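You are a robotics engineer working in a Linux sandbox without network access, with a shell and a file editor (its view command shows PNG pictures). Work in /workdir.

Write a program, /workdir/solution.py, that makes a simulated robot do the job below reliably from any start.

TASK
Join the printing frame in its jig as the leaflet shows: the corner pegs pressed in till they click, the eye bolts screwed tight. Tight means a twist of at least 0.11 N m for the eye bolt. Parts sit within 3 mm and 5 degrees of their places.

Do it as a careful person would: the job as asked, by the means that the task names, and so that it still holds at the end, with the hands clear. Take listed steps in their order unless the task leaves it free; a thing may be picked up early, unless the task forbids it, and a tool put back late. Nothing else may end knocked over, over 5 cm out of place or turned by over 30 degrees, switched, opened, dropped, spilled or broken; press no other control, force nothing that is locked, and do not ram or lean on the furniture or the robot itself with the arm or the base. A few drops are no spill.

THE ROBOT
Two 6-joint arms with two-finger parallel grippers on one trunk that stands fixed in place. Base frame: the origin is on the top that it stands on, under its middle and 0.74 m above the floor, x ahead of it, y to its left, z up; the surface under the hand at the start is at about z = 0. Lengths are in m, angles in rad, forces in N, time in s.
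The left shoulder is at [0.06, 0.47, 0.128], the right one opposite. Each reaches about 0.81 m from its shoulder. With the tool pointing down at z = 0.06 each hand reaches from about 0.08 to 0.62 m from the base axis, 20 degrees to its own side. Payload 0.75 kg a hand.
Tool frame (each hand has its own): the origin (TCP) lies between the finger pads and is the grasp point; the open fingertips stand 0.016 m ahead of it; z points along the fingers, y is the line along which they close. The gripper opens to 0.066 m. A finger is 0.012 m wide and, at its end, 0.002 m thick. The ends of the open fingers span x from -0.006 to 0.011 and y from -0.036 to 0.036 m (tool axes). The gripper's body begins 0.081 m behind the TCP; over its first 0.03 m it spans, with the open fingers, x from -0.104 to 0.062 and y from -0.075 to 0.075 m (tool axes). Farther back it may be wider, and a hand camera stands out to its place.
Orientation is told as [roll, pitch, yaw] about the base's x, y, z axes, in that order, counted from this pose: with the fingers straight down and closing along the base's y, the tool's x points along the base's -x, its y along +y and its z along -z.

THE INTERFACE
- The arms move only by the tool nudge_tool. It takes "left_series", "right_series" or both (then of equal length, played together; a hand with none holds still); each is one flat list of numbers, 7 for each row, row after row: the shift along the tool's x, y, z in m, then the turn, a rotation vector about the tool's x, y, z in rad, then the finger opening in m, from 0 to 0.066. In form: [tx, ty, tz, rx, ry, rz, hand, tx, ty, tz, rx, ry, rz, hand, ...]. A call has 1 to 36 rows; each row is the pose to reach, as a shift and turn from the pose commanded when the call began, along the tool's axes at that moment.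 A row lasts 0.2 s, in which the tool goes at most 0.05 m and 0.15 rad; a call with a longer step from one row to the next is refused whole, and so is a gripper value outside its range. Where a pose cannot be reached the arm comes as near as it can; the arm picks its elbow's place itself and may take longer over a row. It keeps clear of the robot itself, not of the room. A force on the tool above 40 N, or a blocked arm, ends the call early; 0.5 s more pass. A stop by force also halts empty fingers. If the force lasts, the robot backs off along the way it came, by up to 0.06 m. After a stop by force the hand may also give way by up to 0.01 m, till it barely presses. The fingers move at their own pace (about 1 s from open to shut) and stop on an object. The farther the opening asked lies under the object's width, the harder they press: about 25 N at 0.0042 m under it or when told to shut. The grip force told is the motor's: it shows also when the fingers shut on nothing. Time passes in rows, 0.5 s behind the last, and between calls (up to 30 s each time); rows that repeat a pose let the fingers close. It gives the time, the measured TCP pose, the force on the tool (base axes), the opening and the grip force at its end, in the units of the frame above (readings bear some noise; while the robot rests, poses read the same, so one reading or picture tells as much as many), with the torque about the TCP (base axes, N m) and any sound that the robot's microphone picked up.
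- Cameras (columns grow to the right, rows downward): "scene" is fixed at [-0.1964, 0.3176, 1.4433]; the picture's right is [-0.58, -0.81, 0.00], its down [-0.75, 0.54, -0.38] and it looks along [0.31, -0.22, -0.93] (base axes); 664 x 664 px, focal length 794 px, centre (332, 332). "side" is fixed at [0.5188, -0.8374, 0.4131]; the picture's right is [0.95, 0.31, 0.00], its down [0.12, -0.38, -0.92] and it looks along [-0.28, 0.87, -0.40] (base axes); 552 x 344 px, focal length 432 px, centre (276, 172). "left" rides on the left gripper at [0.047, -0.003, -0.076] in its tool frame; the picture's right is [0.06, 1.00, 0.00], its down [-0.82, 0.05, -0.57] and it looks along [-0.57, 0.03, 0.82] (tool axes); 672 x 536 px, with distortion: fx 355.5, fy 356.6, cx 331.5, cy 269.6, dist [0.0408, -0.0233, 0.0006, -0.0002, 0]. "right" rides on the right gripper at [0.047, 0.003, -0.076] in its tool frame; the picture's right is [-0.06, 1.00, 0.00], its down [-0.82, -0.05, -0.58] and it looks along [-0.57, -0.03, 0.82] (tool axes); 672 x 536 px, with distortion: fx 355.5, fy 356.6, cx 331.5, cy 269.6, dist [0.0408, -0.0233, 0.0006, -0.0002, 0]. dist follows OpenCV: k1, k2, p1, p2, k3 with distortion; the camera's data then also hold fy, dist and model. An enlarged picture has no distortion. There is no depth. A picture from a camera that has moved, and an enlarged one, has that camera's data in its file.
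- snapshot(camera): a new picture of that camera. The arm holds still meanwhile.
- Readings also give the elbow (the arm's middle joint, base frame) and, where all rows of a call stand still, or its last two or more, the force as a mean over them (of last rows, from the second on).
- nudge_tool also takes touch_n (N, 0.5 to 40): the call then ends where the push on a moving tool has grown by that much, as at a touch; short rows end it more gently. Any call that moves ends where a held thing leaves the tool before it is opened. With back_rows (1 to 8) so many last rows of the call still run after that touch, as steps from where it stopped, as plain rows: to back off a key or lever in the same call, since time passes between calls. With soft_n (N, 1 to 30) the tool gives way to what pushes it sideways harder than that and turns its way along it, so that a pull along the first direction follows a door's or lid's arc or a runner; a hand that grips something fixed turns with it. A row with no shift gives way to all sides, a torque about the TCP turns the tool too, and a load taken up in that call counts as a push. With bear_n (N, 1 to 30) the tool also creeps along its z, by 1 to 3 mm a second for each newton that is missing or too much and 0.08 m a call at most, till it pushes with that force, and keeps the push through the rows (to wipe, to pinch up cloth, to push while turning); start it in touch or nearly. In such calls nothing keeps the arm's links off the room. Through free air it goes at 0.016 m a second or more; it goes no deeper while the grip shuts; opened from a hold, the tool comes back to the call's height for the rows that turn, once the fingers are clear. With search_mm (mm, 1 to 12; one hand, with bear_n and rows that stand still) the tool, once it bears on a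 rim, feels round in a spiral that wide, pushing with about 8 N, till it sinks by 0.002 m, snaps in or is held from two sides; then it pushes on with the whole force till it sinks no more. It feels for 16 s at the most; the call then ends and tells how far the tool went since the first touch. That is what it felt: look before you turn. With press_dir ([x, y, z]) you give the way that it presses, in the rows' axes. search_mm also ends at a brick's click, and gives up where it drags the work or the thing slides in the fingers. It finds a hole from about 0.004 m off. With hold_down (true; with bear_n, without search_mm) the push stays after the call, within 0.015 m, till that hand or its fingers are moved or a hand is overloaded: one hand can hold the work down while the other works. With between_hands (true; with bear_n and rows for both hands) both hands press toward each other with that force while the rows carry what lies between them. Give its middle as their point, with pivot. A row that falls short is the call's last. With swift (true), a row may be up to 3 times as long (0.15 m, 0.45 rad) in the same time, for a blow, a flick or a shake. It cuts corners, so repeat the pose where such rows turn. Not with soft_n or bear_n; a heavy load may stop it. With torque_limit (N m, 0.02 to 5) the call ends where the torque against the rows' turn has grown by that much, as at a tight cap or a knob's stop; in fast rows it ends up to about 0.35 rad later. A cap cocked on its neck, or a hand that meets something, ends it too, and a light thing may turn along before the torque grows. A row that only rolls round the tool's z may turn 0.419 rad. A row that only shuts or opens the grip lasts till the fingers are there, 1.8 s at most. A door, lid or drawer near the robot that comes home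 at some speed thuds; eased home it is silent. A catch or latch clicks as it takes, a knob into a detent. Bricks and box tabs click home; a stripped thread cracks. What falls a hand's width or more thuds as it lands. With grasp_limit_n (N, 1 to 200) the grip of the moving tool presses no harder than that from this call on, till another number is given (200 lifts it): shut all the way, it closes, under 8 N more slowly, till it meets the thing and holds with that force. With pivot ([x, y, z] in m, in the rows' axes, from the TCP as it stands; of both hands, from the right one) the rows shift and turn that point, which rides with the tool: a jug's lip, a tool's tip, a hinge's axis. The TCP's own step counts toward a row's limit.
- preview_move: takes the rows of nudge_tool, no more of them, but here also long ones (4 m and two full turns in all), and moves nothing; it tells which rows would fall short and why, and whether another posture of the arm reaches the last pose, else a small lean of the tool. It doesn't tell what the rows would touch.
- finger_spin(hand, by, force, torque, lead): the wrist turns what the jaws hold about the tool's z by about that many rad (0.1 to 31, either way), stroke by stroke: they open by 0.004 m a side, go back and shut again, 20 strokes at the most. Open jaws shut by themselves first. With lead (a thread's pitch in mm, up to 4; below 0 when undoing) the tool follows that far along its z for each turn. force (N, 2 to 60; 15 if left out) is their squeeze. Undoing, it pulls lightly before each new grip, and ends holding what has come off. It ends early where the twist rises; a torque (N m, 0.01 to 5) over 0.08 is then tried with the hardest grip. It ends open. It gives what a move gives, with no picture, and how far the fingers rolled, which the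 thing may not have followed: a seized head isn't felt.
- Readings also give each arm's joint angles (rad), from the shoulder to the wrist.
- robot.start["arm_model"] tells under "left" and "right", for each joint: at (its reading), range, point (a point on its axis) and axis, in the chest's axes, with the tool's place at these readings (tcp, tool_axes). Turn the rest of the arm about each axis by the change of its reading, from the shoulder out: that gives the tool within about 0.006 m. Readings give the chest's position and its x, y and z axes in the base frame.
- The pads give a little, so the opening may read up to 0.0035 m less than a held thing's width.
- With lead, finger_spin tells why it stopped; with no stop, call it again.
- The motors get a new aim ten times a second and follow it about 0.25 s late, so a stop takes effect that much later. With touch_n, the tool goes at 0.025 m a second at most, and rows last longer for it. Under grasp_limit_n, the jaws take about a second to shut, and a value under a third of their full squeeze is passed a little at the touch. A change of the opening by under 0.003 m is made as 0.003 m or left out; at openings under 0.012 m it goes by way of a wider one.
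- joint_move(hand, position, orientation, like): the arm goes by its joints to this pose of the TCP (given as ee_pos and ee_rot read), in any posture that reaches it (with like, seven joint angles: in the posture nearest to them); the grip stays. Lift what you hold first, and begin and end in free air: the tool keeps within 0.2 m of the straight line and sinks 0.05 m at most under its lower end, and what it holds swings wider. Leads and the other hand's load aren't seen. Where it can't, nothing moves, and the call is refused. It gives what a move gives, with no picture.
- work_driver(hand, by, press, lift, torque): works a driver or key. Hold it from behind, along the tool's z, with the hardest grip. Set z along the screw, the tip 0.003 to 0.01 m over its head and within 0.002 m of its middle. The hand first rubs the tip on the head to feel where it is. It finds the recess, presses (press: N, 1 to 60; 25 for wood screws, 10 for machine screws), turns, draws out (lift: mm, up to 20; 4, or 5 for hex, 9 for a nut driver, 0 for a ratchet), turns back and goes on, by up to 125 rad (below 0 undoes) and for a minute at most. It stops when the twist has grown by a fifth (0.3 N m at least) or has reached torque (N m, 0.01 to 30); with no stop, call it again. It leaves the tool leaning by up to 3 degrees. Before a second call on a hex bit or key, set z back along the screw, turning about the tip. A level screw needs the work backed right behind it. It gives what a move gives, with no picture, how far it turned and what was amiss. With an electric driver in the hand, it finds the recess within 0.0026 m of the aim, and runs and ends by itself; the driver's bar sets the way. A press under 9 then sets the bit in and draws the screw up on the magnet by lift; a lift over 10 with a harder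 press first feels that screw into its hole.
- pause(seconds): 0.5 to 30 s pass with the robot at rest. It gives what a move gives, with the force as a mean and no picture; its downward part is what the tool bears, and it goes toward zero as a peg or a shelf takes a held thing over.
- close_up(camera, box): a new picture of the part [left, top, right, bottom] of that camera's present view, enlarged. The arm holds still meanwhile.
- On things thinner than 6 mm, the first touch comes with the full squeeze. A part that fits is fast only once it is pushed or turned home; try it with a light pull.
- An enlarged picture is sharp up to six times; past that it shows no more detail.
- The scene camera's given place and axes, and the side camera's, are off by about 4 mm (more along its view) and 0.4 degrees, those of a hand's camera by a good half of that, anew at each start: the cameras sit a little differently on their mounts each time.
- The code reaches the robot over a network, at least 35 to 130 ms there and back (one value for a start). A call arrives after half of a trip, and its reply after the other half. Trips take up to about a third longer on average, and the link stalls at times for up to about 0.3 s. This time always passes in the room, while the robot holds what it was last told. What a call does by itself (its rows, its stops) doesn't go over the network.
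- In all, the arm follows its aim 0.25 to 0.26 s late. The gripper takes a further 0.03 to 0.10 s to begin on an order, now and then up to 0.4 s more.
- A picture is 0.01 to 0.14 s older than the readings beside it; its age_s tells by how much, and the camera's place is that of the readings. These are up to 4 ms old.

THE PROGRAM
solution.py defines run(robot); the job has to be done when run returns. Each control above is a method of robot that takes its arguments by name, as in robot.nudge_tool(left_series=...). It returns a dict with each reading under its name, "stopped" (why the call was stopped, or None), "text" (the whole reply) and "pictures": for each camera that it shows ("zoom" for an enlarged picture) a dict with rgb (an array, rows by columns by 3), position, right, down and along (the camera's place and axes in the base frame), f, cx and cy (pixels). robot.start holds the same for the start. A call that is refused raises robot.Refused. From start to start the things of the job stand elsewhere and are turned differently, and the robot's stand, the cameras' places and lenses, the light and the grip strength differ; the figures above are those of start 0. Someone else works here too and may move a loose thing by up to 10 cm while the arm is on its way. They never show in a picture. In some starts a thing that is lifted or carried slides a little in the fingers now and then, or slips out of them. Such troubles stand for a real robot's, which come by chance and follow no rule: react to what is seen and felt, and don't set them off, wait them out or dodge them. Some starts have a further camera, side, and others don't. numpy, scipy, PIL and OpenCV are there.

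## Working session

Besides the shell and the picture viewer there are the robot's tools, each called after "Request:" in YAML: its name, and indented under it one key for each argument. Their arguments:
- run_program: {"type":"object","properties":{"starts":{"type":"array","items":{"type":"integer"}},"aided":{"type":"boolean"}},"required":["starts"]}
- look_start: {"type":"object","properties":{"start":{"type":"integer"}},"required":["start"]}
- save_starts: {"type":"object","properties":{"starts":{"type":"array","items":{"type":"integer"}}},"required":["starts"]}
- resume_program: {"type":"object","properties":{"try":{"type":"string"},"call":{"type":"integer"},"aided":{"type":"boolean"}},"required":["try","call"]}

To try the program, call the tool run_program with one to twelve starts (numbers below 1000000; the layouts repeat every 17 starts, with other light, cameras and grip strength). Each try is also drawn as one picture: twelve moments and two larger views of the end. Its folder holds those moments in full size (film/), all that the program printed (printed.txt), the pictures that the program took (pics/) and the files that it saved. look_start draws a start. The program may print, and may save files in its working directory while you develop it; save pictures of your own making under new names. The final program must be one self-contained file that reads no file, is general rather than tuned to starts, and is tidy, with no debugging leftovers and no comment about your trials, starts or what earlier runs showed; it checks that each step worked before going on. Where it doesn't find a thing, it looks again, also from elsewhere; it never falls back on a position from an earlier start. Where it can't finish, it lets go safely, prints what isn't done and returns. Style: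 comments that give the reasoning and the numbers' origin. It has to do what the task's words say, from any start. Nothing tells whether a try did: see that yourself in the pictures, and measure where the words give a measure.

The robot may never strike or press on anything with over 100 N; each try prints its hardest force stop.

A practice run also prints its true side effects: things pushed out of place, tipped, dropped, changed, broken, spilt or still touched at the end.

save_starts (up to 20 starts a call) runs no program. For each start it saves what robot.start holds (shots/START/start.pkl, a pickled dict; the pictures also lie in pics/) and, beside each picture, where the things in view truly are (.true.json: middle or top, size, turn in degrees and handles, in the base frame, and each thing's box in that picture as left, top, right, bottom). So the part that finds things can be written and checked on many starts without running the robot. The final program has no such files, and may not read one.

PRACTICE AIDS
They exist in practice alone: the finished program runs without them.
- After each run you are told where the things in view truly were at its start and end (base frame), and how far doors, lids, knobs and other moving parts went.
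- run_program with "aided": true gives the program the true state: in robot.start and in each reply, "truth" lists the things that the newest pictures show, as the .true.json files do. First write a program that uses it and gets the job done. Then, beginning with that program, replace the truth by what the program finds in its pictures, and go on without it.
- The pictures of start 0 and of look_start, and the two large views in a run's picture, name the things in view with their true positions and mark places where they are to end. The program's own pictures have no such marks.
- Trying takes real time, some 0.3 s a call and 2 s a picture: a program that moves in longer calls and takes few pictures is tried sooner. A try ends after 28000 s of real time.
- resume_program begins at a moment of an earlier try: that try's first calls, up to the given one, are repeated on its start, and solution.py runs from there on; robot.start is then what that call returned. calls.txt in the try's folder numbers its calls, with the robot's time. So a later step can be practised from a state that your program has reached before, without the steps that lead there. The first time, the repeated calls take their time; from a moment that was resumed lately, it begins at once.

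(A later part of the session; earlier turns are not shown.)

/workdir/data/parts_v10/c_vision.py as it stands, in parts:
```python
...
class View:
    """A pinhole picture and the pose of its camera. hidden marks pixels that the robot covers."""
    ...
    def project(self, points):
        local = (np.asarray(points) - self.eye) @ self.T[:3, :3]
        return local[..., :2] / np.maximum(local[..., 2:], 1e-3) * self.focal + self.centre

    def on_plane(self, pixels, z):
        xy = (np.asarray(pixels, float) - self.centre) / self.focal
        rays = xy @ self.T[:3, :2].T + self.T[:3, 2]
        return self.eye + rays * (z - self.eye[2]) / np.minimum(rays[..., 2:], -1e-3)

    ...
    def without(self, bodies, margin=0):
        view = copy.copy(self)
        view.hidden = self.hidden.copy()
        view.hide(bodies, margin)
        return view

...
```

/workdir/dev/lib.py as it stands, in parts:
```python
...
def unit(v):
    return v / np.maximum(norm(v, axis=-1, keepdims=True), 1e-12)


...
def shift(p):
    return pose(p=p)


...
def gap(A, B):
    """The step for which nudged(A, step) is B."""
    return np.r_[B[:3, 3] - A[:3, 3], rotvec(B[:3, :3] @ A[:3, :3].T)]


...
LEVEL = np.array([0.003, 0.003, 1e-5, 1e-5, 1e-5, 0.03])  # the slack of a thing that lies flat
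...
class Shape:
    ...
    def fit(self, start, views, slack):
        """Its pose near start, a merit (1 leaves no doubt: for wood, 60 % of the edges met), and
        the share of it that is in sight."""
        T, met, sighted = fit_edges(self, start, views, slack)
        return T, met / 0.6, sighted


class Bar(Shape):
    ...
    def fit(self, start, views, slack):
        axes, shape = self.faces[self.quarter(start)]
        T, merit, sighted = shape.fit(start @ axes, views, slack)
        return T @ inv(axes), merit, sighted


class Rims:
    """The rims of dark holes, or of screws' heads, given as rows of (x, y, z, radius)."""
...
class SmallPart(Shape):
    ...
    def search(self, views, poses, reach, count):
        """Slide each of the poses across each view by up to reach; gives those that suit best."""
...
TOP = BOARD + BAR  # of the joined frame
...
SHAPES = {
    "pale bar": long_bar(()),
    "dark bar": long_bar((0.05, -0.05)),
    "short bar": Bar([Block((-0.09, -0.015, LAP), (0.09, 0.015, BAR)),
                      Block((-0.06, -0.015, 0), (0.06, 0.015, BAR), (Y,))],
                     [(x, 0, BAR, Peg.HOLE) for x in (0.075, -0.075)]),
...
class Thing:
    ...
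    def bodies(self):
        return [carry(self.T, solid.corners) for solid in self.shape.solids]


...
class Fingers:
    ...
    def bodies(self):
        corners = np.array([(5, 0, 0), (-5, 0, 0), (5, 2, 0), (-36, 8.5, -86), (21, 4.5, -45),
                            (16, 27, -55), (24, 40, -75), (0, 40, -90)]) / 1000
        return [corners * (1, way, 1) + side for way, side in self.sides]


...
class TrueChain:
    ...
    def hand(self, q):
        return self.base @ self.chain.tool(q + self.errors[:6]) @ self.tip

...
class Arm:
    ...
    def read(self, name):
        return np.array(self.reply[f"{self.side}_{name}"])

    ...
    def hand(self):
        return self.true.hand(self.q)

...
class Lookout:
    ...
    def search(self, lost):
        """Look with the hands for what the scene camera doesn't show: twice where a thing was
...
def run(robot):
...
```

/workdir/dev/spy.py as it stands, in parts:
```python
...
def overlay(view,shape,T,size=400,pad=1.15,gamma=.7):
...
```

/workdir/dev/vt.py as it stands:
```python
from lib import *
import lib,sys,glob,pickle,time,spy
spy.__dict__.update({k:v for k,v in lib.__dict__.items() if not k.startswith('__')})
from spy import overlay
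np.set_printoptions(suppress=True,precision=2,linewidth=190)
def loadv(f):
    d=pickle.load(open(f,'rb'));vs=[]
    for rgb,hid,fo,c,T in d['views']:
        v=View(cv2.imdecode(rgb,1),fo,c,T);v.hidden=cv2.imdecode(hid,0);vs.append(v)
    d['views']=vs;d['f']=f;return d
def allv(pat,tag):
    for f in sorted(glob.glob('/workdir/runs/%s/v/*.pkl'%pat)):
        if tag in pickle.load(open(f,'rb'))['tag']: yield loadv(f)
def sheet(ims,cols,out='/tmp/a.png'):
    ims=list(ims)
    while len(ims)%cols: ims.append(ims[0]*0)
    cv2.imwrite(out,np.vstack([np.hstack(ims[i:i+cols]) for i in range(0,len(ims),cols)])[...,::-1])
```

```bash
cd /workdir/dev; cat t_mount.py; grep -n "class View" -A45 parts/c_vision.py | head -90; cat > t_miss.py <<'E'
from ck import *
import re,os
from multiprocessing import Pool
cv2.setNumThreads(1);sh=SHAPES['bolt']
def load(run,n):
    d=pickle.load(open(run+'/v/%03d.pkl'%n,'rb'));vs=[]
    for a,b,f,c,T in d['views']:
        v=View(cv2.imdecode(a,-1),f,c,T);v.hidden=cv2.imdecode(b,-1);vs.append(v)
    return d,vs
def one(run):
    L=open(run+'/log.txt').read().split('\n');out=[];bolt=0;st=None
    for i,l in enumerate(L):
        if 'SET_SMALL' in l: bolt='bolt' in l
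        if not bolt: continue
        if 'INSERT' in l: st='ins'
        m=re.search(r'step \w z\S+ \[([^\]]*)\]',l)
        if m: g=np.array(m[1].split(),float)
        m=re.search(r'lower left (\S+)',l)
        if m and st=='ins':
            left=float(m[1]);st='low' if left>4 else None
            if left<=4: out.append(run[-3:]+' in')
        m=re.search(r'in hand.* v (\d+)',l)
        if m and st=='low':
            st=None;d,vs=load(run,int(m[1]));T=d['T'];v=vs[0];th=Thing('bolt',T)
            tip=v.on_plane(v.project(T[:3,3]),TOP)
            w=v.without(th.bodies(),2)
            Th,met,sighted=Rims([(0,0,0,sh.HOLE)]).fit(shift(tip),[w],LEVEL,0.004)
            ray=unit((tip-v.eye)*(1,1,0));B=np.array([ray,np.cross(Z,ray)])
            out.append('%s v%s left %.1f tipz %.1f | hole-tip(plane) %s hole-tip(fit) %s met %.2f %.2f | handmiss %s lean %s'%(run[-3:],m[1],left,(T[2,3]-TOP)*1e3,(B@(Th[:3,3]-tip)*1e3).round(1),(B@(Th[:3,3]-T[:3,3])*1e3).round(1),met,sighted,(B@g[:3]).round(1),(B@T[:3,2]).round(2)))
    return '\n'.join(out)
if __name__=='__main__':
  for o in Pool(2).imap(one,sorted(glob.glob('/workdir/runs/'+sys.argv[1]+'*'))): print(o)
E
./py t_miss.py 044
```

```text
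from rp import *
def told():
    out={}
    for s in range(17):
        st=pickle.load(open(f'/workdir/shots/{s}/start.pkl','rb'))
        for side in('left','right'):
            R=Rotation.from_euler('xyz',st[side+'_ee_rot']).as_matrix();out.setdefault(side,[]).append(inv(pose(R@DOWN,st[side+'_ee_pos']))@View.of(st['pictures'][side]).T)
    return out
TOLD=told()
def cases():
    seen=set()
    for r in sorted(glob.glob('/workdir/runs/*'))[::-1]:
        s=int(r.split('start')[1])
        for side in('left','right'):
            f=f'{r}/pics/000_{side}.json'
            if (s,side) in seen or not os.path.exists(f) or not os.path.exists(f[:-4]+'png'): continue
            seen.add((s,side));d=json.load(open(f));d['rgb']=cv2.imread(f[:-4]+'png')[...,::-1];v=View.of(d);v.T=TOLD[side][0];yield s,side,v
def show(v,T):
    im=(255*(v.rgb/255.)**.6).astype('u1');e=Fingers(OPEN).edges(0)
    for u in v.project(carry(T,e[:,:3])): cv2.circle(im,(int(u[0]*16),int(u[1]*16)),14,(255,0,0),-1,cv2.LINE_AA,4)
    return im[170:]
if __name__=='__main__':
    print([np.std([gap(T[0],t) for t in T],0)*1e3 for T in TOLD.values()])
    R=[];ims=[]
    for s,side,v in cases():
        T,met,_=fit_edges(Fingers(OPEN),TIP,[v],[0.003]*3+[0.004]*3,(0.01,0.006,0.003,0.0015,0.001,0.0006))
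        R.append(np.r_[gap(TIP,T)*1e3,met])
        if met<.85 or s==117: print(s,side,R[-1]);ims.append(show(v,T))
    R=np.array(R);print(len(R),R.mean(0),R.std(0),abs(R).max(0));sheet(ims[:6],2)
40:class View:
41-    """A pinhole picture and the pose of its camera. hidden marks pixels that the robot covers."""
42-
43-    def __init__(self, rgb, focal, centre, T):
44-        self.rgb, self.focal, self.centre, self.T = rgb, focal, np.asarray(centre, float), T
45-        self.hidden = np.zeros(rgb.shape[:2], np.uint8)
46-
47-    @classmethod
48-    def of(cls, picture):
49-        # The given centre counts from the picture's corner, arrays from the first pixel's middle.
50-        f, centre = picture["f"], np.array([picture["cx"], picture["cy"]]) - 0.5
51-        axes = np.array([picture["right"], picture["down"], picture["along"]]).T
52-        T = pose(Rotation.from_matrix(axes).as_matrix(), picture["position"])
53-        view = cls(np.ascontiguousarray(picture["rgb"]), f, centre, T)
54-        if picture.get("dist") is not None:
55-            K = np.array([[f, 0, centre[0]], [0, f, centre[1]], [0, 0, 1]])
56-            lens = K.copy()
57-            lens[1, 1] = picture.get("fy", f)
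58-            maps = cv2.initUndistortRectifyMap(lens, np.array(picture["dist"], float), None, K,
59-                                               view.hidden.shape[::-1], cv2.CV_32FC1)
60-            view.rgb = cv2.remap(view.rgb, *maps, cv2.INTER_CUBIC, borderMode=cv2.BORDER_REPLICATE)
61-            view.hidden = cv2.remap(view.hidden, *maps, cv2.INTER_NEAREST, borderValue=1)
62-        return view
63-
64-    @property
65-    def eye(self):
66-        return self.T[:3, 3]
67-
68-    def project(self, points):
69-        local = (np.asarray(points) - self.eye) @ self.T[:3, :3]
70-        return local[..., :2] / np.maximum(local[..., 2:], 1e-3) * self.focal + self.centre
71-
72-    def on_plane(self, pixels, z):
73-        xy = (np.asarray(pixels, float) - self.centre) / self.focal
74-        rays = xy @ self.T[:3, :2].T + self.T[:3, 2]
75-        return self.eye + rays * (z - self.eye[2]) / np.minimum(rays[..., 2:], -1e-3)
76-
77-    def scale(self, point):
78-        """Pixels to the metre at that point."""
79-        return self.focal / max((point - self.eye) @ self.T[:3, 2], 0.02)
80-
81-    def sample(self, pixels):
82-        """Colours at a 2-D array of pixel positions, and which of them are really seen."""
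83-        pixels = np.clip(pixels, -9, 9999).astype(np.float32)
84-        colours = cv2.remap(self.rgb, pixels, None, cv2.INTER_LINEAR,
85-                            borderMode=cv2.BORDER_REPLICATE)
201 v49 left 7.7 tipz 0.2 | hole-tip(plane) [-1.5 -0.6] hole-tip(fit) [-1.3 -0.6] met 1.00 0.57 | handmiss [ 0.3 -0. ] lean [0.01 0.02]
201 v51 left 7.3 tipz -0.2 | hole-tip(plane) [-3.1 -2.2] hole-tip(fit) [-3.3 -2.2] met 1.00 0.70 | handmiss [0.7 0.5] lean [0.01 0.01]
201 v53 left 7.0 tipz 0.2 | hole-tip(plane) [-0.5 -1.1] hole-tip(fit) [-0.2 -1.1] met 1.00 0.42 | handmiss [ 2.  -0.1] lean [ 0.07 -0.01]
201 v55 left 8.0 tipz 0.6 | hole-tip(plane) [-3. -3.] hole-tip(fit) [-2.4 -3. ] met 1.00 0.75 | handmiss [1.1 1.3] lean [-0.01 -0.01]
201 v57 left 7.9 tipz 0.0 | hole-tip(plane) [-2.2 -1.4] hole-tip(fit) [-2.1 -1.4] met 1.00 0.62 | handmiss [0.8 0.4] lean [ 0.02 -0.02]
201 v59 left 7.8 tipz 0.5 | hole-tip(plane) [-2.9 -0.5] hole-tip(fit) [-2.3 -0.5] met 1.00 0.65 | handmiss [0.8 0.6] lean [-0.01 -0.01]
201 v61 left 8.0 tipz 0.2 | hole-tip(plane) [-4.6 -1.5] hole-tip(fit) [-4.3 -1.5] met 1.00 0.78 | handmiss [0.6 0.9] lean [-0.02 -0.01]
201 v63 left 7.9 tipz 0.4 | hole-tip(plane) [-3.8 -2. ] hole-tip(fit) [-3.3 -2. ] met 1.00 0.78 | handmiss [1.  0.4] lean [-0.01 -0.01]
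201 v65 left 7.7 tipz 0.4 | hole-tip(plane) [-2.5 -1.9] hole-tip(fit) [-2.  -1.9] met 1.00 0.62 | handmiss [ 0.7 -0.8] lean [-0.01 -0.01]
201 v67 left 6.7 tipz -0.1 | hole-tip(plane) [-1.1 -1. ] hole-tip(fit) [-1.2 -1. ] met 1.00 0.47 | handmiss [ 0.8 -0.8] lean [-0.03 -0.01]
201 v69 left 7.7 tipz 0.3 | hole-tip(plane) [-3.1 -1.2] hole-tip(fit) [-2.7 -1.2] met 1.00 0.70 | handmiss [2.  1.3] lean [-0.02 -0.01]
201 v71 left 7.5 tipz 0.2 | hole-tip(plane) [-4.   0.4] hole-tip(fit) [-3.6  0.4] met 1.00 0.72 | handmiss [ 1.2 -0.1] lean [-0.05 -0.01]
201 v73 left 7.3 tipz 0.2 | hole-tip(plane) [-4.3 -0.5] hole-tip(fit) [-3.9 -0.5] met 1.00 0.75 | handmiss [ 0.7 -0.1] lean [-0.03 -0.  ]
201 v75 left 6.8 tipz 0.2 | hole-tip(plane) [-5.1 -1.9] hole-tip(fit) [-4.8 -1.9] met 1.00 0.82 | handmiss [1.5 0.1] lean [-0.03 -0.  ]
201 v77 left 7.6 tipz 0.2 | hole-tip(plane) [-4.1 -3.2] hole-tip(fit) [-3.8 -3.2] met 1.00 0.78 | handmiss [1.1 0.7] lean [ 0.06 -0.01]
201 v85 left 8.2 tipz 0.7 | hole-tip(plane) [-3.  -0.7] hole-tip(fit) [-2.2 -0.7] met 1.00 0.70 | handmiss [ 1.9 -0.6] lean [ 0.06 -0.  ]
201 v87 left 7.8 tipz 0.2 | hole-tip(plane) [-2.2 -0.9] hole-tip(fit) [-1.9 -0.9] met 1.00 0.62 | handmiss [1.2 0.1] lean [ 0. -0.]
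201 v89 left 7.1 tipz 0.1 | hole-tip(plane) [-1.7 -1.3] hole-tip(fit) [-1.5 -1.3] met 1.00 0.57 | handmiss [1.1 0.7] lean [ 0.02 -0.  ]
201 v91 left 7.9 tipz 0.3 | hole-tip(plane) [-2.7 -1.7] hole-tip(fit) [-2.4 -1.7] met 1.00 0.65 | handmiss [ 1.4 -0.4] lean [ 0.02 -0.01]
201 v93 left 7.2 tipz 0.1 | hole-tip(plane) [ 0. -0.] hole-tip(fit) [ 0.1 -0. ] met 1.00 0.03 | handmiss [0.5 0.6] lean [-0.01 -0.  ]
201 v95 left 6.7 tipz -0.3 | hole-tip(plane) [-0. -1.] hole-tip(fit) [-0.4 -1. ] met 1.00 0.40 | handmiss [1.1 0.6] lean [ 0.06 -0.02]
201 v97 left 7.7 tipz 0.4 | hole-tip(plane) [-2.7 -0.7] hole-tip(fit) [-2.2 -0.7] met 1.00 0.68 | handmiss [0.5 0.2] lean [ 0.01 -0.01]
201 v99 left 7.6 tipz 0.5 | hole-tip(plane) [-3. -2.] hole-tip(fit) [-2.3 -2. ] met 1.00 0.70 | handmiss [0.8 0.3] lean [ 0.01 -0.01]
201 v101 left 7.4 tipz 0.2 | hole-tip(plane) [-1.9 -2.1] hole-tip(fit) [-1.6 -2.1] met 0.96 0.62 | handmiss [ 0.5 -0.2] lean [ 0.01 -0.  ]
201 v103 left 7.0 tipz -0.1 | hole-tip(plane) [-0.3 -1.1] hole-tip(fit) [-0.4 -1.1] met 1.00 0.35 | handmiss [2.5 0.5] lean [ 0.04 -0.01]
201 in
201 v112 left 7.6 tipz -0.3 | hole-tip(plane) [ 0.2 -0.8] hole-tip(fit) [-0.1 -0.8] met 1.00 0.30 | handmiss [ 0.6 -0.3] lean [ 0.08 -0.  ]
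201 v114 left 7.5 tipz 0.3 | hole-tip(plane) [-3.1 -1.5] hole-tip(fit) [-2.7 -1.5] met 1.00 0.70 | handmiss [1.7 0.3] lean [ 0.03 -0.  ]
201 v116 left 7.1 tipz 0.4 | hole-tip(plane) [-3.4 -2. ] hole-tip(fit) [-2.7 -2. ] met 1.00 0.72 | handmiss [2.  0.6] lean [ 0.02 -0.01]
201 v118 left 7.6 tipz 0.5 | hole-tip(plane) [-1.3 -1.7] hole-tip(fit) [-0.5 -1.7] met 1.00 0.50 | handmiss [-0.4  0.1] lean [-0.01 -0.01]
201 v120 left 7.2 tipz 0.1 | hole-tip(plane) [-0.2 -1.1] hole-tip(fit) [-0.1 -1.1] met 1.00 0.35 | handmiss [0.7 0. ] lean [ 0.01 -0.01]
201 v122 left 7.2 tipz 0.6 | hole-tip(plane) [-3.5 -0.4] hole-tip(fit) [-2.6 -0.4] met 1.00 0.72 | handmiss [1.2 0. ] lean [-0.02 -0.  ]
201 v124 left 7.4 tipz 0.4 | hole-tip(plane) [-4.7 -2.1] hole-tip(fit) [-4.  -2.1] met 1.00 0.78 | handmiss [1.2 0.9] lean [-0.03 -0.  ]
201 v126 left 7.4 tipz 0.5 | hole-tip(plane) [-4.9 -2.7] hole-tip(fit) [-4.1 -2.7] met 1.00 0.82 | handmiss [0.8 0.6] lean [-0.05 -0.  ]
201 v128 left 7.6 tipz 0.6 | hole-tip(plane) [-2.6 -1.8] hole-tip(fit) [-1.5 -1.8] met 1.00 0.65 | handmiss [ 0.1 -0.1] lean [-0.05  0.  ]
201 v130 left 7.6 tipz 0.5 | hole-tip(plane) [-0.4 -1.7] hole-tip(fit) [ 0.6 -1.7] met 1.00 0.42 | handmiss [-0.1 -0.1] lean [ 0.   -0.01]
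201 in
202 v48 left 8.8 tipz 0.5 | hole-tip(plane) [-1.9 -0.8] hole-tip(fit) [-1.3 -0.8] met 1.00 0.62 | handmiss [ 1.  -0.2] lean [ 0.01 -0.  ]
202 v50 left 7.8 tipz 0.3 | hole-tip(plane) [ 0.3 -0.6] hole-tip(fit) [ 0.6 -0.6] met 1.00 0.25 | handmiss [ 0.5 -0.1] lean [0.02 0.  ]
202 v52 left 8.3 tipz 0.6 | hole-tip(plane) [-1.9 -1.2] hole-tip(fit) [-1.2 -1.2] met 1.00 0.60 | handmiss [0.9 0.5] lean [-0. -0.]
202 v54 left 8.5 tipz 0.9 | hole-tip(plane) [-2.  -2.9] hole-tip(fit) [-1.  -2.9] met 1.00 0.68 | handmiss [1.2 1.1] lean [ 0.   -0.01]
202 in
202 v63 left 9.5 tipz 0.8 | hole-tip(plane) [-2.8 -3.4] hole-tip(fit) [-2.  -3.4] met 1.00 0.72 | handmiss [0.8 1.1] lean [-0.   -0.05]
202 v65 left 9.2 tipz 0.7 | hole-tip(plane) [-1.6 -2.5] hole-tip(fit) [-0.8 -2.5] met 1.00 0.60 | handmiss [0.7 1.3] lean [ 0.03 -0.01]
202 v67 left 9.0 tipz 0.8 | hole-tip(plane) [-2.9 -1.4] hole-tip(fit) [-2.1 -1.4] met 1.00 0.70 | handmiss [1.8 0.7] lean [0.02 0.  ]
202 v69 left 9.1 tipz 1.0 | hole-tip(plane) [-2.2 -2.5] hole-tip(fit) [-1.1 -2.5] met 1.00 0.68 | handmiss [1.  0.8] lean [ 0.03 -0.  ]
202 in
205 v43 left 8.1 tipz 0.1 | hole-tip(plane) [-0.4 -0.5] hole-tip(fit) [-0.2 -0.5] met 1.00 0.40 | handmiss [0.8 0.2] lean [ 0.04 -0.  ]
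205 v47 left 6.5 tipz -0.7 | hole-tip(plane) [0.8 0.6] hole-tip(fit) [-0.   0.6] met 1.00 0.12 | handmiss [ 0.6 -1.2] lean [0.04 0.  ]
205 v49 left 7.3 tipz 0.2 | hole-tip(plane) [-1.7  0.1] hole-tip(fit) [-1.4  0.1] met 1.00 0.62 | handmiss [ 1.2 -0.4] lean [0.01 0.  ]
205 v51 left 7.3 tipz 0.2 | hole-tip(plane) [-2.3 -0.3] hole-tip(fit) [-2.  -0.3] met 1.00 0.68 | handmiss [0.4 0.3] lean [-0.01 -0.01]
205 in
205 v57 left 8.5 tipz 0.1 | hole-tip(plane) [-1.5  1. ] hole-tip(fit) [-1.4  1. ] met 1.00 0.53 | handmiss [ 0.4 -0.4] lean [0.02 0.01]
205 in
207 in
207 v48 left 8.4 tipz -0.1 | hole-tip(plane) [-0.1  1.5] hole-tip(fit) [-0.2  1.5] met 1.00 0.40 | handmiss [-0.  -0.6] lean [0.02 0.01]
207 in
208 in
208 in
209 in
209 v55 left 8.3 tipz -0.2 | hole-tip(plane) [-2.  -0.2] hole-tip(fit) [-2.2 -0.2] met 1.00 0.60 | handmiss [0.4 0.6] lean [0.01 0.  ]
209 v57 left 7.0 tipz -0.5 | hole-tip(plane) [-0.8 -1. ] hole-tip(fit) [-1.3 -1. ] met 1.00 0.53 | handmiss [1.7 0.6] lean [ 0.05 -0.  ]
209 in
211 v41 left 8.0 tipz 0.4 | hole-tip(plane) [-1.8  0.9] hole-tip(fit) [-1.4  0.9] met 1.00 0.57 | handmiss [ 1.2 -0.3] lean [0.02 0.  ]
211 v43 left 7.5 tipz 0.4 | hole-tip(plane) [-1.4  0.7] hole-tip(fit) [-1.   0.7] met 1.00 0.53 | handmiss [-0.1 -0.4] lean [-0.01  0.  ]
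211 v45 left 8.0 tipz 0.2 | hole-tip(plane) [-2.4  0.3] hole-tip(fit) [-2.2  0.3] met 1.00 0.62 | handmiss [1.3 0. ] lean [ 0.01 -0.  ]
211 in
211 in
211 in
212 in
212 v46 left 8.9 tipz 1.4 | hole-tip(plane) [-2.9  0.5] hole-tip(fit) [-1.7  0.5] met 1.00 0.65 | handmiss [ 1.2 -0.1] lean [-0.01  0.  ]
212 v48 left 8.4 tipz -0.0 | hole-tip(plane) [ 0.1 -0.9] hole-tip(fit) [ 0.1 -0.9] met 1.00 0.35 | handmiss [0.7 0.5] lean [0.08 0.  ]
212 v50 left 7.9 tipz 0.3 | hole-tip(plane) [-2.  -0.2] hole-tip(fit) [-1.7 -0.2] met 1.00 0.62 | handmiss [0.8 0.4] lean [0. 0.]
212 v52 left 7.7 tipz 0.5 | hole-tip(plane) [-1.8 -0.2] hole-tip(fit) [-1.2 -0.2] met 1.00 0.62 | handmiss [ 2.  -0.2] lean [ 0.03 -0.  ]
212 in
213 in
213 in
214 in
214 v43 left 8.6 tipz 0.7 | hole-tip(plane) [-2.6 -1.8] hole-tip(fit) [-2.1 -1.8] met 1.00 0.65 | handmiss [ 3.1 -0.7] lean [ 0.05 -0.06]
214 in
215 in
215 v73 left 8.1 tipz 0.2 | hole-tip(plane) [-2.7 -0.4] hole-tip(fit) [-2.5 -0.4] met 1.00 0.68 | handmiss [0.5 0.3] lean [-0.    0.01]
215 v75 left 7.6 tipz 0.2 | hole-tip(plane) [-2.8 -1.7] hole-tip(fit) [-2.6 -1.7] met 1.00 0.68 | handmiss [1.8 0.8] lean [ 0.02 -0.01]
215 v77 left 7.5 tipz 0.1 | hole-tip(plane) [-1.4 -1.2] hole-tip(fit) [-1.4 -1.2] met 1.00 0.57 | handmiss [0.5 0.4] lean [ 0.03 -0.  ]
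215 v79 left 7.3 tipz 0.1 | hole-tip(plane) [-2.9 -1.9] hole-tip(fit) [-2.8 -1.9] met 1.00 0.68 | handmiss [1.4 0.4] lean [-0.03  0.  ]
215 in
216 in
216 v48 left 8.4 tipz 0.3 | hole-tip(plane) [-1.3 -1.4] hole-tip(fit) [-1.  -1.4] met 1.00 0.55 | handmiss [1.7 0.4] lean [0.05 0.  ]
216 v50 left 8.3 tipz 0.6 | hole-tip(plane) [-2.8 -1.7] hole-tip(fit) [-2.  -1.7] met 1.00 0.68 | handmiss [1.6 0.3] lean [ 0. -0.]
216 v52 left 8.7 tipz 0.5 | hole-tip(plane) [-2.8 -1.9] hole-tip(fit) [-2.2 -1.9] met 1.00 0.68 | handmiss [1.2 0.4] lean [-0.  0.]
216 v54 left 8.2 tipz 0.2 | hole-tip(plane) [-0.6 -1.2] hole-tip(fit) [-0.3 -1.2] met 1.00 0.45 | handmiss [ 1.  -0.8] lean [0.04 0.  ]
216 v56 left 7.6 tipz 0.1 | hole-tip(plane) [-0.5 -1.2] hole-tip(fit) [-0.3 -1.2] met 1.00 0.42 | handmiss [ 0.4 -0.2] lean [ 0.01 -0.  ]
216 v58 left 7.9 tipz 0.4 | hole-tip(plane) [-2.6 -1.6] hole-tip(fit) [-2.1 -1.6] met 1.00 0.70 | handmiss [1.  1.2] lean [-0.01  0.  ]
216 v60 left 8.3 tipz 0.7 | hole-tip(plane) [-3.6 -1.9] hole-tip(fit) [-2.6 -1.9] met 1.00 0.75 | handmiss [0.7 1. ] lean [-0.03 -0.  ]
216 v62 left 8.3 tipz 0.8 | hole-tip(plane) [-2.8 -0.9] hole-tip(fit) [-1.7 -0.9] met 1.00 0.68 | handmiss [ 0.6 -0.7] lean [-0.03  0.  ]
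216 v64 left 8.1 tipz 0.7 | hole-tip(plane) [-2.2 -2.1] hole-tip(fit) [-1.1 -2.1] met 1.00 0.62 | handmiss [ 1.  -0.6] lean [-0.02  0.01]
216 v66 left 8.0 tipz 0.6 | hole-tip(plane) [-1.6 -2.1] hole-tip(fit) [-0.7 -2.1] met 1.00 0.60 | handmiss [1.5 0.2] lean [-0.02 -0.01]
216 in
```

```bash
cd /workdir/dev; awk '/SET_SMALL right eye/{f=1} f' ../runs/044_start216/log.txt | sed 's/  */ /g' | awk '/ hole /{f=1} f' | head -62 | cut -c1-130
```

```text
 hole [-1.7 -0.8]
 #798 INSERT 
 #799 step l z69.9 [ 0.1 0.2 -0.5 -0.2 1.5 2.7] F [-0.9 1.3 0.6] M-2 w28.0 
 #800 step l z65.9 [-0.7 -0.5 0.2 -0. 4.2 -3.1] F [ 0.5 -1.7 1.3] M-7 w28.0 
 #801 step l z65.9 [ 0.6 0.6 -1. 2.7 -0.1 1.5] F [ 2.6 -3.4 0. ] M0 w28.0 
 #802 step l z65.9 [-0.2 0.4 -1.1 2.7 -1.8 0.5] F [ 0.2 -2. -0.7] M4 w28.0 
 #803 step l z65.9 [-0.5 0.3 -0.8 2.7 -1.8 -0.5] F [-0.5 0.3 -1.1] M6 w28.0 
 #804 step l z65.9 [-0.4 -0.3 0.8 0.9 -0. -3.4] F [-2.2 1.5 -1.4] M2 w28.0 
 #805 step l z65.9 [-0.3 -0. -0.4 -1.2 1.6 0.3] F [ 1.7 -1.6 0.8] M-4 w28.0 
 #806 step l z62.9 [ 0.2 0.1 0.8 -2.3 -5.7 -3.3] F [ 0.2 -0.2 0.8] M-3 w28.0 *
 #807 step l z60.2 [ 0.3 -0.7 3.1 -6.5 -1.8 5.9] F [-0.8 0.1 0.7] M-3 w28.0 *
 #808 step l z57.6 [ 0.5 -1.7 5.7 -11.6 -5.1 5.8] F [0.4 0.8 4.5] M2 w28.0 *
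 lower left 8.4
 innov left [ 0.4 0.4 0.4 -0.9 1.9 -0.2]
 in hand [ 0.1 -0. 0.2 16. 63. 7. ] merit 1.20 0.91 n 16 v 48
 #811 step l z71.0 [-0.1 1.2 -1.8 7.2 1.7 0.9] F [ 0.3 -0.6 -1.9] M4 w28.0 *
 #811 travel left [371.5 7.1 100.2] tilt 0.61
 #813 step l z100.2 [ 0.1 -0.1 -0.7 3.5 1. 4.5] F [ 2.6 -3.3 -1.4] M-3 w28.0 
 innov left [-0.1 -0.4 -0. 0.5 0. -0.1]
 in hand [ 0.1 -0. -0.1 -10.4 21.7 -12. ] merit 1.31 0.91 n 15 v 49
 hole [ 0.3 -0.2]
 #815 INSERT 
 #816 step l z70.1 [ 0.5 1. 0.9 -1.7 -2.8 2.3] F [ 0.1 -0.1 1.1] M-5 w28.0 
 #817 step l z66.1 [ 0.2 0.1 1. -5.7 3. 1.7] F [-1.1 1. 0.4] M-5 w28.0 
 #818 step l z64.1 [ 1.1 -0.8 1.2 -2. -7.4 0.4] F [0.2 0.6 0.5] M-3 w28.0 *
 #819 step l z61.1 [ 0.4 -1.6 2.3 -9.1 -2.6 5.3] F [0. 0.7 5.8] M-7 w28.0 *
 lower left 8.3
 innov left [ 0.3 0.4 0.1 -0.1 1.2 -0.2]
 in hand [ 0.1 0. -0. -5.4 10.1 -6.6] merit 1.24 0.91 n 16 v 50
 #822 step l z71.4 [ 1.1 1.6 -1.9 9.3 1.9 4.2] F [-0.5 -0.8 -1.6] M4 w28.0 *
 #822 travel left [371.5 6.9 100.1] tilt 0.64
 #824 step l z100.1 [-0.2 1.4 -2.7 11.3 5.6 4.3] F [-0.2 -0.8 -2.3] M4 w28.0 
 innov left [-0.1 -0.2 0.2 0.3 -0.3 -0.1]
 in hand [ 0.1 -0. -0.3 -2. -13. -4. ] merit 1.22 0.91 n 15 v 51
 hole [0. 0.1]
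 #826 INSERT 
 #827 step l z70.0 [ 0.8 0. 1.1 -0.8 -1.3 0. ] F [ 0. -0.7 1.6] M-5 w28.0 
 #828 step l z66.0 [ 0.3 0.2 0.7 -0.9 0.4 1.4] F [ 0.2 -0.2 0.2] M-3 w28.0 
 #829 step l z63.7 [-0.1 0.1 0. -1. 0.5 1.1] F [-0.2 0.2 2. ] M-7 w28.0 *
 #830 step l z60.8 [ 0.4 -1.2 2.9 -7.2 -0.3 5.5] F [-0.6 0.9 3.4] M-7 w28.0 *
 lower left 8.7
 innov left [ 0.5 0.2 0.2 -0.2 1.8 -1. ]
 in hand [-0.2 0. 0.4 3.1 4.3 -3.1] merit 1.16 0.91 n 16 v 52
 #833 step l z71.0 [ 0.2 1.2 -1.4 6.9 0.2 4.4] F [-0.6 -0.1 -1.9] M6 w28.0 *
 #833 travel left [371.5 7. 100.2] tilt 0.63
 #835 step l z100.2 [ 0.8 0. -0. 0.1 -1.7 6.5] F [ 0.4 -0.7 -1.5] M0 w28.0 
 innov left [-0.2 -0.2 -0.2 -0.1 -0.4 -0.6]
 in hand [ 0.3 -0.1 -0.6 0.1 -1.3 1.1] merit 1.19 0.91 n 15 v 53
 hole [ 0.1 -0.2]
 #837 INSERT 
 #838 step l z69.9 [-0.5 -0.2 0.1 -4.5 0.5 -4.1] F [ 0.2 -0.6 0.4] M-1 w28.0 
 #839 step l z65.9 [-0.3 0.3 -0.2 -3.6 -1. -4.3] F [-0.5 -0.6 1.3] M-7 w28.0 
 #840 step l z63.0 [-1. -0. 0.1 2.1 1.7 2.4] F [-2.1 2.3 1. ] M-4 w28.0 *
 #841 step l z60.3 [-0.8 -1. 2.8 -5.8 3.6 2.9] F [-0.6 0.8 4. ] M-6 w28.0 *
 lower left 8.2
 innov left [ 0.5 0.3 -0. -1. 1.4 -0.2]
 in hand [ 0. 0.1 0.2 1.2 44.1 -1.7] merit 1.06 0.91 n 16 v 54
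 #844 step l z71.0 [ 0.5 0.7 -1.6 5.2 1.2 4. ] F [-0.2 -0.7 -2.7] M9 w28.0 *
 #844 travel left [371.5 6.6 100.1] tilt 0.67
 #846 step l z100.1 [-0.7 -0.2 -2.8 1.6 5.2 -4.2] F [ 0.9 -0.6 -1.2] M5 w28.0 
 innov left [-0.2 -0.2 -0.4 0.3 0.4 -0.7]
 in hand [ 0.1 -0.1 0. 3.4 13.5 6.4] merit 1.18 0.91 n 15 v 55
```

```bash
cd /workdir/dev; cat > t_miss2.py <<'E'
from t_miss import *
def one(run):
    L=open(run+'/log.txt').read().split('\n');out=[];first=0
    for i,l in enumerate(L):
        if 'SET_SMALL' in l: kind='bolt' if 'bolt' in l else 'peg';first=1
        m=re.search(r'in hand.* v (\d+)',l)
        if m and first and L[i+1].startswith('  hole'):
            first=0;d,vs=load(run,int(m[1]));T=d['T'];th=Thing(kind,T);p=shift((*T[:2,3],TOP))
            ws=[v.without(th.bodies(),3) for v in vs];R=Rims([(0,0,0,th.shape.HOLE)])
            f=[R.fit(p,w,LEVEL,0.006) for w in([ws[0]],ws[1:],ws) if w]
            if len(f)<3 or min(x[1] for x in f[:2])<.7 or min(x[2] for x in f[:2])<.4: out.append((run[-3:],kind,None));continue
            ray=unit((p[:3,3]-vs[0].eye)*(1,1,0));B=np.array([ray,np.cross(Z,ray)])
            out.append((run[-3:],kind,np.r_[B@gap(f[0][0],f[1][0])[:3],gap(f[0][0],f[1][0])[:2]]*1e3))
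    return out
for pre in('040','041','044'):
  O=sum(Pool(2).map(one,sorted(glob.glob('/workdir/runs/'+pre+'*'))),[])
  for k in('peg','bolt'):
    A=np.array([o[2] for o in O if o[1]==k and o[2] is not None]);print(pre,k,len(A),sum(o[1]==k for o in O),'scene-hand',len(A) and (A.mean(0),A.std(0)))
  print([(o[0],o[2][:2].round(1).tolist()) for o in O if o[1]=='bolt' and o[2] is not None])
E
./py t_miss2.py
```

```text
040 peg 11 47 scene-hand (array([ 0.95,  0.3 , -0.43,  0.92]), array([2.38, 1.02, 0.9 , 2.42]))
040 bolt 11 22 scene-hand (array([ 0.03, -0.2 , -0.2 , -0.05]), array([0.52, 0.56, 0.54, 0.55]))
[('104', [-0.1, -0.1]), ('104', [-0.1, -0.2]), ('106', [-0.3, 0.1]), ('107', [-0.3, 0.1]), ('110', [-0.0, -0.1]), ('111', [-0.2, 0.1]), ('111', [-0.1, 0.2]), ('112', [-0.1, -0.4]), ('113', [0.1, -0.1]), ('116', [-0.2, 0.0]), ('116', [1.6, -1.9])]
041 peg 14 51 scene-hand (array([ 0.6 , -0.15,  0.5 , -0.64]), array([2.44, 0.21, 1.47, 1.89]))
041 bolt 7 21 scene-hand (array([-0.09, -0.  ,  0.  ,  0.1 ]), array([0.07, 0.13, 0.13, 0.07]))
[('118', [-0.1, 0.1]), ('118', [0.0, 0.1]), ('119', [-0.1, -0.2]), ('121', [-0.2, 0.1]), ('125', [-0.1, -0.2]), ('127', [-0.0, 0.1]), ('128', [-0.1, 0.0])]
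044 peg 14 50 scene-hand (array([-0.39,  0.48, -0.35,  0.35]), array([1.06, 1.76, 1.46, 1.49]))
044 bolt 9 26 scene-hand (array([-0.14, -0.04, -0.06,  0.16]), array([0.1 , 0.12, 0.1 , 0.06]))
[('207', [0.1, 0.1]), ('209', [-0.1, 0.0]), ('209', [-0.2, 0.1]), ('211', [-0.1, -0.1]), ('213', [-0.2, 0.0]), ('214', [-0.3, -0.2]), ('214', [-0.2, -0.3]), ('215', [-0.2, -0.1]), ('215', [-0.2, -0.0])]
```

```bash
cd /workdir/dev; cat > t_miss3.py <<'E'
from t_miss import *
run=glob.glob('/workdir/runs/*'+sys.argv[1])[0];ims=[]
for n in range(int(sys.argv[2]),int(sys.argv[3])):
    d,vs=load(run,n);T=d['T'];th=Thing('bolt',T);p=shift((*T[:2,3],TOP))
    ws=[v.without(th.bodies(),3) for v in vs];R=Rims([(0,0,0,th.shape.HOLE)]);R.radius=.008
    f=[R.fit(p,w,LEVEL,0.004) for w in([ws[0]],ws[1:],ws)]
    print(n,'tip',T[:3,3]*1e3,*['%s %.2f %.2f |'%(x[0][:2,3]*1e3,x[1],x[2]) for x in f])
    ims.append(np.vstack([spy.overlay(v,R,f[2][0],240) for v in ws]))
spy.carry=carry
cv2.imwrite('/tmp/a.png',np.hstack(ims)[...,::-1])
E
sed -i '1a spy.__dict__.update({k:v for k,v in vars(lib).items() if k[0]!="_"})' t_miss3.py; ./py t_miss3.py 044_start201 48 54;  ./py t_miss3.py 044_start216 47 53; grep -n "def holes" -A8 parts/g_room.py
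```

```text
48 tip [408.73 150.19  71.82] [404.57 150.65] 1.00 1.00 | [404.63 145.1 ] 0.35 0.42 | [404.57 150.65] 1.00 1.00 |
49 tip [405.25 149.34  36.25] [404.58 150.62] 1.00 0.53 | [405.25 149.34] 0.00 0.00 | [404.58 150.62] 1.00 0.53 |
50 tip [406.78 148.29  74.13] [404.82 150.09] 1.00 1.00 | [402.34 147.76] 0.75 0.47 | [404.82 150.09] 1.00 1.00 |
51 tip [406.71 147.7   35.76] [404.39 150.94] 1.00 0.65 | [406.71 147.7 ] 0.00 0.00 | [404.39 150.94] 1.00 0.65 |
52 tip [406.53 148.64  73.32] [404.54 150.54] 1.00 1.00 | [402.07 149.96] 0.58 0.47 | [404.54 150.53] 0.90 1.00 |
53 tip [405.71 150.52  36.22] [404.56 150.71] 1.00 0.35 | [405.71 150.52] 0.00 0.00 | [404.56 150.71] 1.00 0.35 |
47 tip [372.44   7.76  70.08] [369.7   7.4] 1.00 1.00 | [372.44   7.76] 0.00 0.00 | [369.7   7.4] 1.00 1.00 |
48 tip [371.46   6.44  36.3 ] [370.02   7.34] 1.00 0.50 | [371.46   6.44] 0.00 0.00 | [370.02   7.34] 1.00 0.50 |
49 tip [372.63   8.17  72.36] [370.05   7.21] 1.00 1.00 | [372.63   8.17] 0.00 0.00 | [370.05   7.21] 1.00 1.00 |
50 tip [371.78   5.15  36.61] [370.03   7.13] 1.00 0.62 | [371.78   5.15] 0.00 0.00 | [370.03   7.13] 1.00 0.62 |
51 tip [372.05   8.69  70.61] [370.04   7.31] 1.00 1.00 | [372.05   8.69] 0.00 0.00 | [370.04   7.31] 1.00 1.00 |
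52 tip [371.97   5.    36.52] [370.01   7.17] 1.00 0.65 | [371.97   5.  ] 0.00 0.00 | [370.01   7.17] 1.00 0.65 |
28:    def holes(self):
29-        """The holes in the frame's top so far, as rows of x, y, z and radius."""
30-        return [hole for bar in self.things if bar.mounted
31-                for hole in moved_balls(bar.T, bar.shape.holes) if hole[2] > TOP - LAP / 2]
32-
33-    def tries(self, H):
34-        """How often a hand has been at that pose before."""
35-        return sum(norm(gap(H, T) / np.repeat([0.008, 0.25], 3)) < 1 for T in self.tried
36-                   if abs(H[0, 3] - T[0, 3]) < 0.008)
```

View /tmp/a.png

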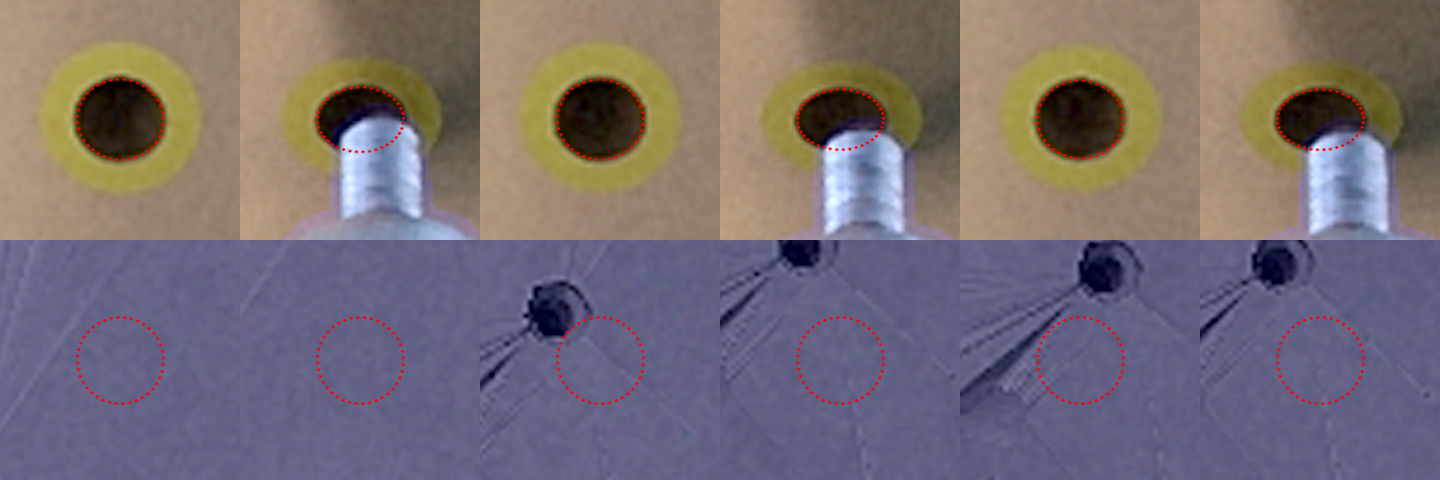

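```bash
cd /workdir/dev; for f in d_shapes k_handle l_job j_plan i_look f_locate; do diff ../data/parts_v8/$f.py ../data/parts_v9/$f.py; done | cut -c1-130 | head -190; cat rp.py | head -30
```

```text
351,353c351,356
<     def find(self, views, near, askew):
<         starts = self.starts(views, near, askew, 3 + 2 * askew)
<         return best_of(self.fit(T, views, self.slack(askew)) for T in starts)
---
>     def fit_standing(self, start, views):
>         """How it stands in a hole, where only its head shows."""
>         starts = [start @ flat(0, 0, up, yaw) for up in (0, 0.003, -0.003, -0.006, -0.009)
>                   for yaw in rad(range(0, 180, 180 if self.black else 30))]
>         slack = (0.001, 0.001, 0.003, 0.02, 0.02, 0.2)
>         return best_of(self.head.fit(T, views, slack) for T in starts)
388a392,395
>     def find(self, views, near, askew):
>         starts = self.starts(views, near, askew, 3 + 2 * askew)
>         return best_of(self.fit(T, views, self.slack(askew)) for T in starts)
> 
425,440d431
<     def find(self, views, near, askew):
<         """Where it leans on something it mirrors that, so there its outline leads the search."""
<         if not askew:
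<             return super().find(views, near, askew)
<         slack = self.slack(askew)
< 
<         def outline(start, share=1.0):
<             T, merit, sighted = self.fit_held(start, views, slack * share)
<             return T, merit * sighted
< 
<         eyes = [outline(outline(T)[0]) for T in self.starts(views, near, askew, 30)]
<         bolts = [best_of(map(outline, self.likenesses(T, headings(15))))[0]
<                  for T, _ in sorted(eyes, key=lambda fit: -fit[1])[:3]]
<         fits = [self.fit(T, views, slack / 3) for T in bolts]
<         return best_of((T, (merit + outline(T, 0.11)[1]) / 2, seen) for T, merit, seen in fits)
< 
443c434,438
<     def refit(self, start, views):
---
>     def outline(self, start, views, slack):
>         T, merit, sighted = self.fit_held(start, views, slack)
>         return T, merit * min(1, sighted / 0.85)
> 
>     def judge(self, start, views):
445c440,454
<         slack = self.slack(False)
---
>         T, merit, sighted = self.fit(start, views, self.slack(False))
>         return T, (merit + self.outline(T, views, self.slack(False) / 3)[1]) / 2, sighted
> 
>     def find(self, views, near, askew):
>         """Where it leans on something it mirrors that, so there its outline leads the search:
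>         first to the eye, then round that to the shank. It never rests on its tip."""
>         starts = self.starts(views, near, askew, 30 if askew else 3)
>         if askew:
>             trace = functools.partial(self.outline, views=views, slack=self.slack(True))
>             eyes = sorted((trace(trace(T)[0]) for T in starts), key=lambda fit: -fit[1])[:3]
>             starts = [best_of(trace(T) for T in self.likenesses(eye, headings(15))
>                               if T[2, 2] < 0.7)[0] for eye, _ in eyes]
>         return best_of(self.judge(T, views) for T in starts)
> 
>     def refit(self, start, views):
447,449c456
<         fits = [self.fit(T, views, slack) for T in starts]
<         return best_of((T, (merit + self.fit_held(T, views, slack / 3)[1]) / 2, sighted)
<                        for T, merit, sighted in fits)
---
>         return best_of(self.judge(T, views) for T in starts)
461,462d467
<         if start[2, 2] > 0.9:
<             return super().fit(start, views, slack)
615c620
<     "stand": Shape([Rod((0, 0.12), (0.02, 0.12)), Rod((0, 0.085), (0.16, 0.085))]),
---
>     "stand": Shape([Rod((0, 0.12), (0.082, 0.12)), Rod((0, 0.085), (0.16, 0.085))]),
7c7
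<         """Give up a find; a doubtful one will count for less if it is made again."""
---
>         """Give up a find; it will count for less if it is made again."""
9,10c9
<         if thing.merit < 1:
<             self.room.refuted.append(thing)
---
>         self.room.refuted.append(thing)
60a61
>             self.room.refuted.clear()  # one of those may have been right after all
64,69d64
<     def hole(self, place):
<         """The top of a peg's or bolt's hole, where the bars have really come to lie."""
<         bars = [thing for thing in self.room.things if thing.mounted]
<         holes = np.vstack([carry(bar.T, bar.shape.holes[:, :3]) for bar in bars])
<         return holes[norm(holes - place.T[:3, 3], axis=1).argmin()]
< 
115c110,111
<         place.T = shift(self.hole(place))
---
>         holes = np.array(self.room.holes())[:, :3]
>         place.T = shift(holes[norm(holes - place.T[:3, 3], axis=1).argmin()])
131,134c127,128
<                 except Setback:
<                     if arm.width > 0.004:
<                         raise
<                     break  # it has slipped, maybe into the hole: the next look tells
---
>                 except Setback:  # it may be caught in the hole, so it isn't pulled: a look will tell
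>                     break
143,152c137,142
<         """See that the part does stand in its hole, and how; if not, it counts as loose again."""
<         thing, head, views = place.thing, place.thing.shape.head, self.views(arm, place.thing)
<         start = flat(*place.T[:2, 3], thing.T[2, 3], heading(thing.T[:3, 0]))
<         starts = [start @ flat(0, 0, up, yaw) for up in (0, 0.003, -0.003, -0.006, -0.009)
<                   for yaw in rad(range(0, 180, 30 if thing.kind == "bolt" else 180))]
<         slack = (0.001, 0.001, 0.003, 0.02, 0.02, 0.2)
<         T, merit, _ = best_of(head.fit(T, views, slack) for T in starts)
<         if merit < 0.8 or norm((carry(T, head.middle) - place.T[:3, 3])[:2]) > 0.005:
<             place.thing, thing.mounted = None, False
<             raise Setback(f"the {place.name} doesn't stand in its hole")
---
>         """See that the part does stand in its hole, and how."""
>         thing, hole = place.thing, place.T[:2, 3]
>         start = flat(*hole, thing.T[2, 3], heading(thing.T[:3, 0]))
>         T, merit, _ = thing.shape.fit_standing(start, self.views(arm, thing))
>         if merit < 0.8 or norm(carry(T, Z * thing.shape.HEAD)[:2] - hole) > 0.005:
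>             self.dismiss(thing, "doesn't stand in its hole")
280c270
<                 raise Setback(f"the fingers missed the {place.name}")
---
>                 self.dismiss(thing, "isn't between the fingers")
"""replay helpers for runs without spy"""
from vt import *
import json,os
def pic(run,n):
    f=glob.glob(f'/workdir/runs/{run}/pics/{n:03d}_*.json')[0];d=json.load(open(f));d['rgb']=cv2.imread(f[:-4]+'png')[...,::-1];return View.of(d)
def surveys(run):
    out=[]
    for f in sorted(glob.glob(f'/workdir/runs/{run}/pics/*_zoom.json'),key=lambda f:int(os.path.basename(f).split('_')[0])):
        out.append(int(os.path.basename(f).split('_')[0]))
    return [n for n in out if all(n+k in out for k in range(9))]
def plan_at(run,n,eye=None):
    vs=[pic(run,n+k) for k in range(9)]
    eye=vs[0].eye.copy() if eye is None else eye
    plan=plan_view(eye,(-0.06,-0.8),(0.8,0.86),0.0006)
    for v in vs: v.T[:3,3]=eye;paste(plan,v)
    return plan
def room_of(run):
    S=surveys(run);plan=plan_at(run,S[0]);room=Room([np.array([.06,y,.128]) for y in(.47,-.47)]);room.chart(plan);room.spot(plan);room.finish_chart();return room,plan,S
```

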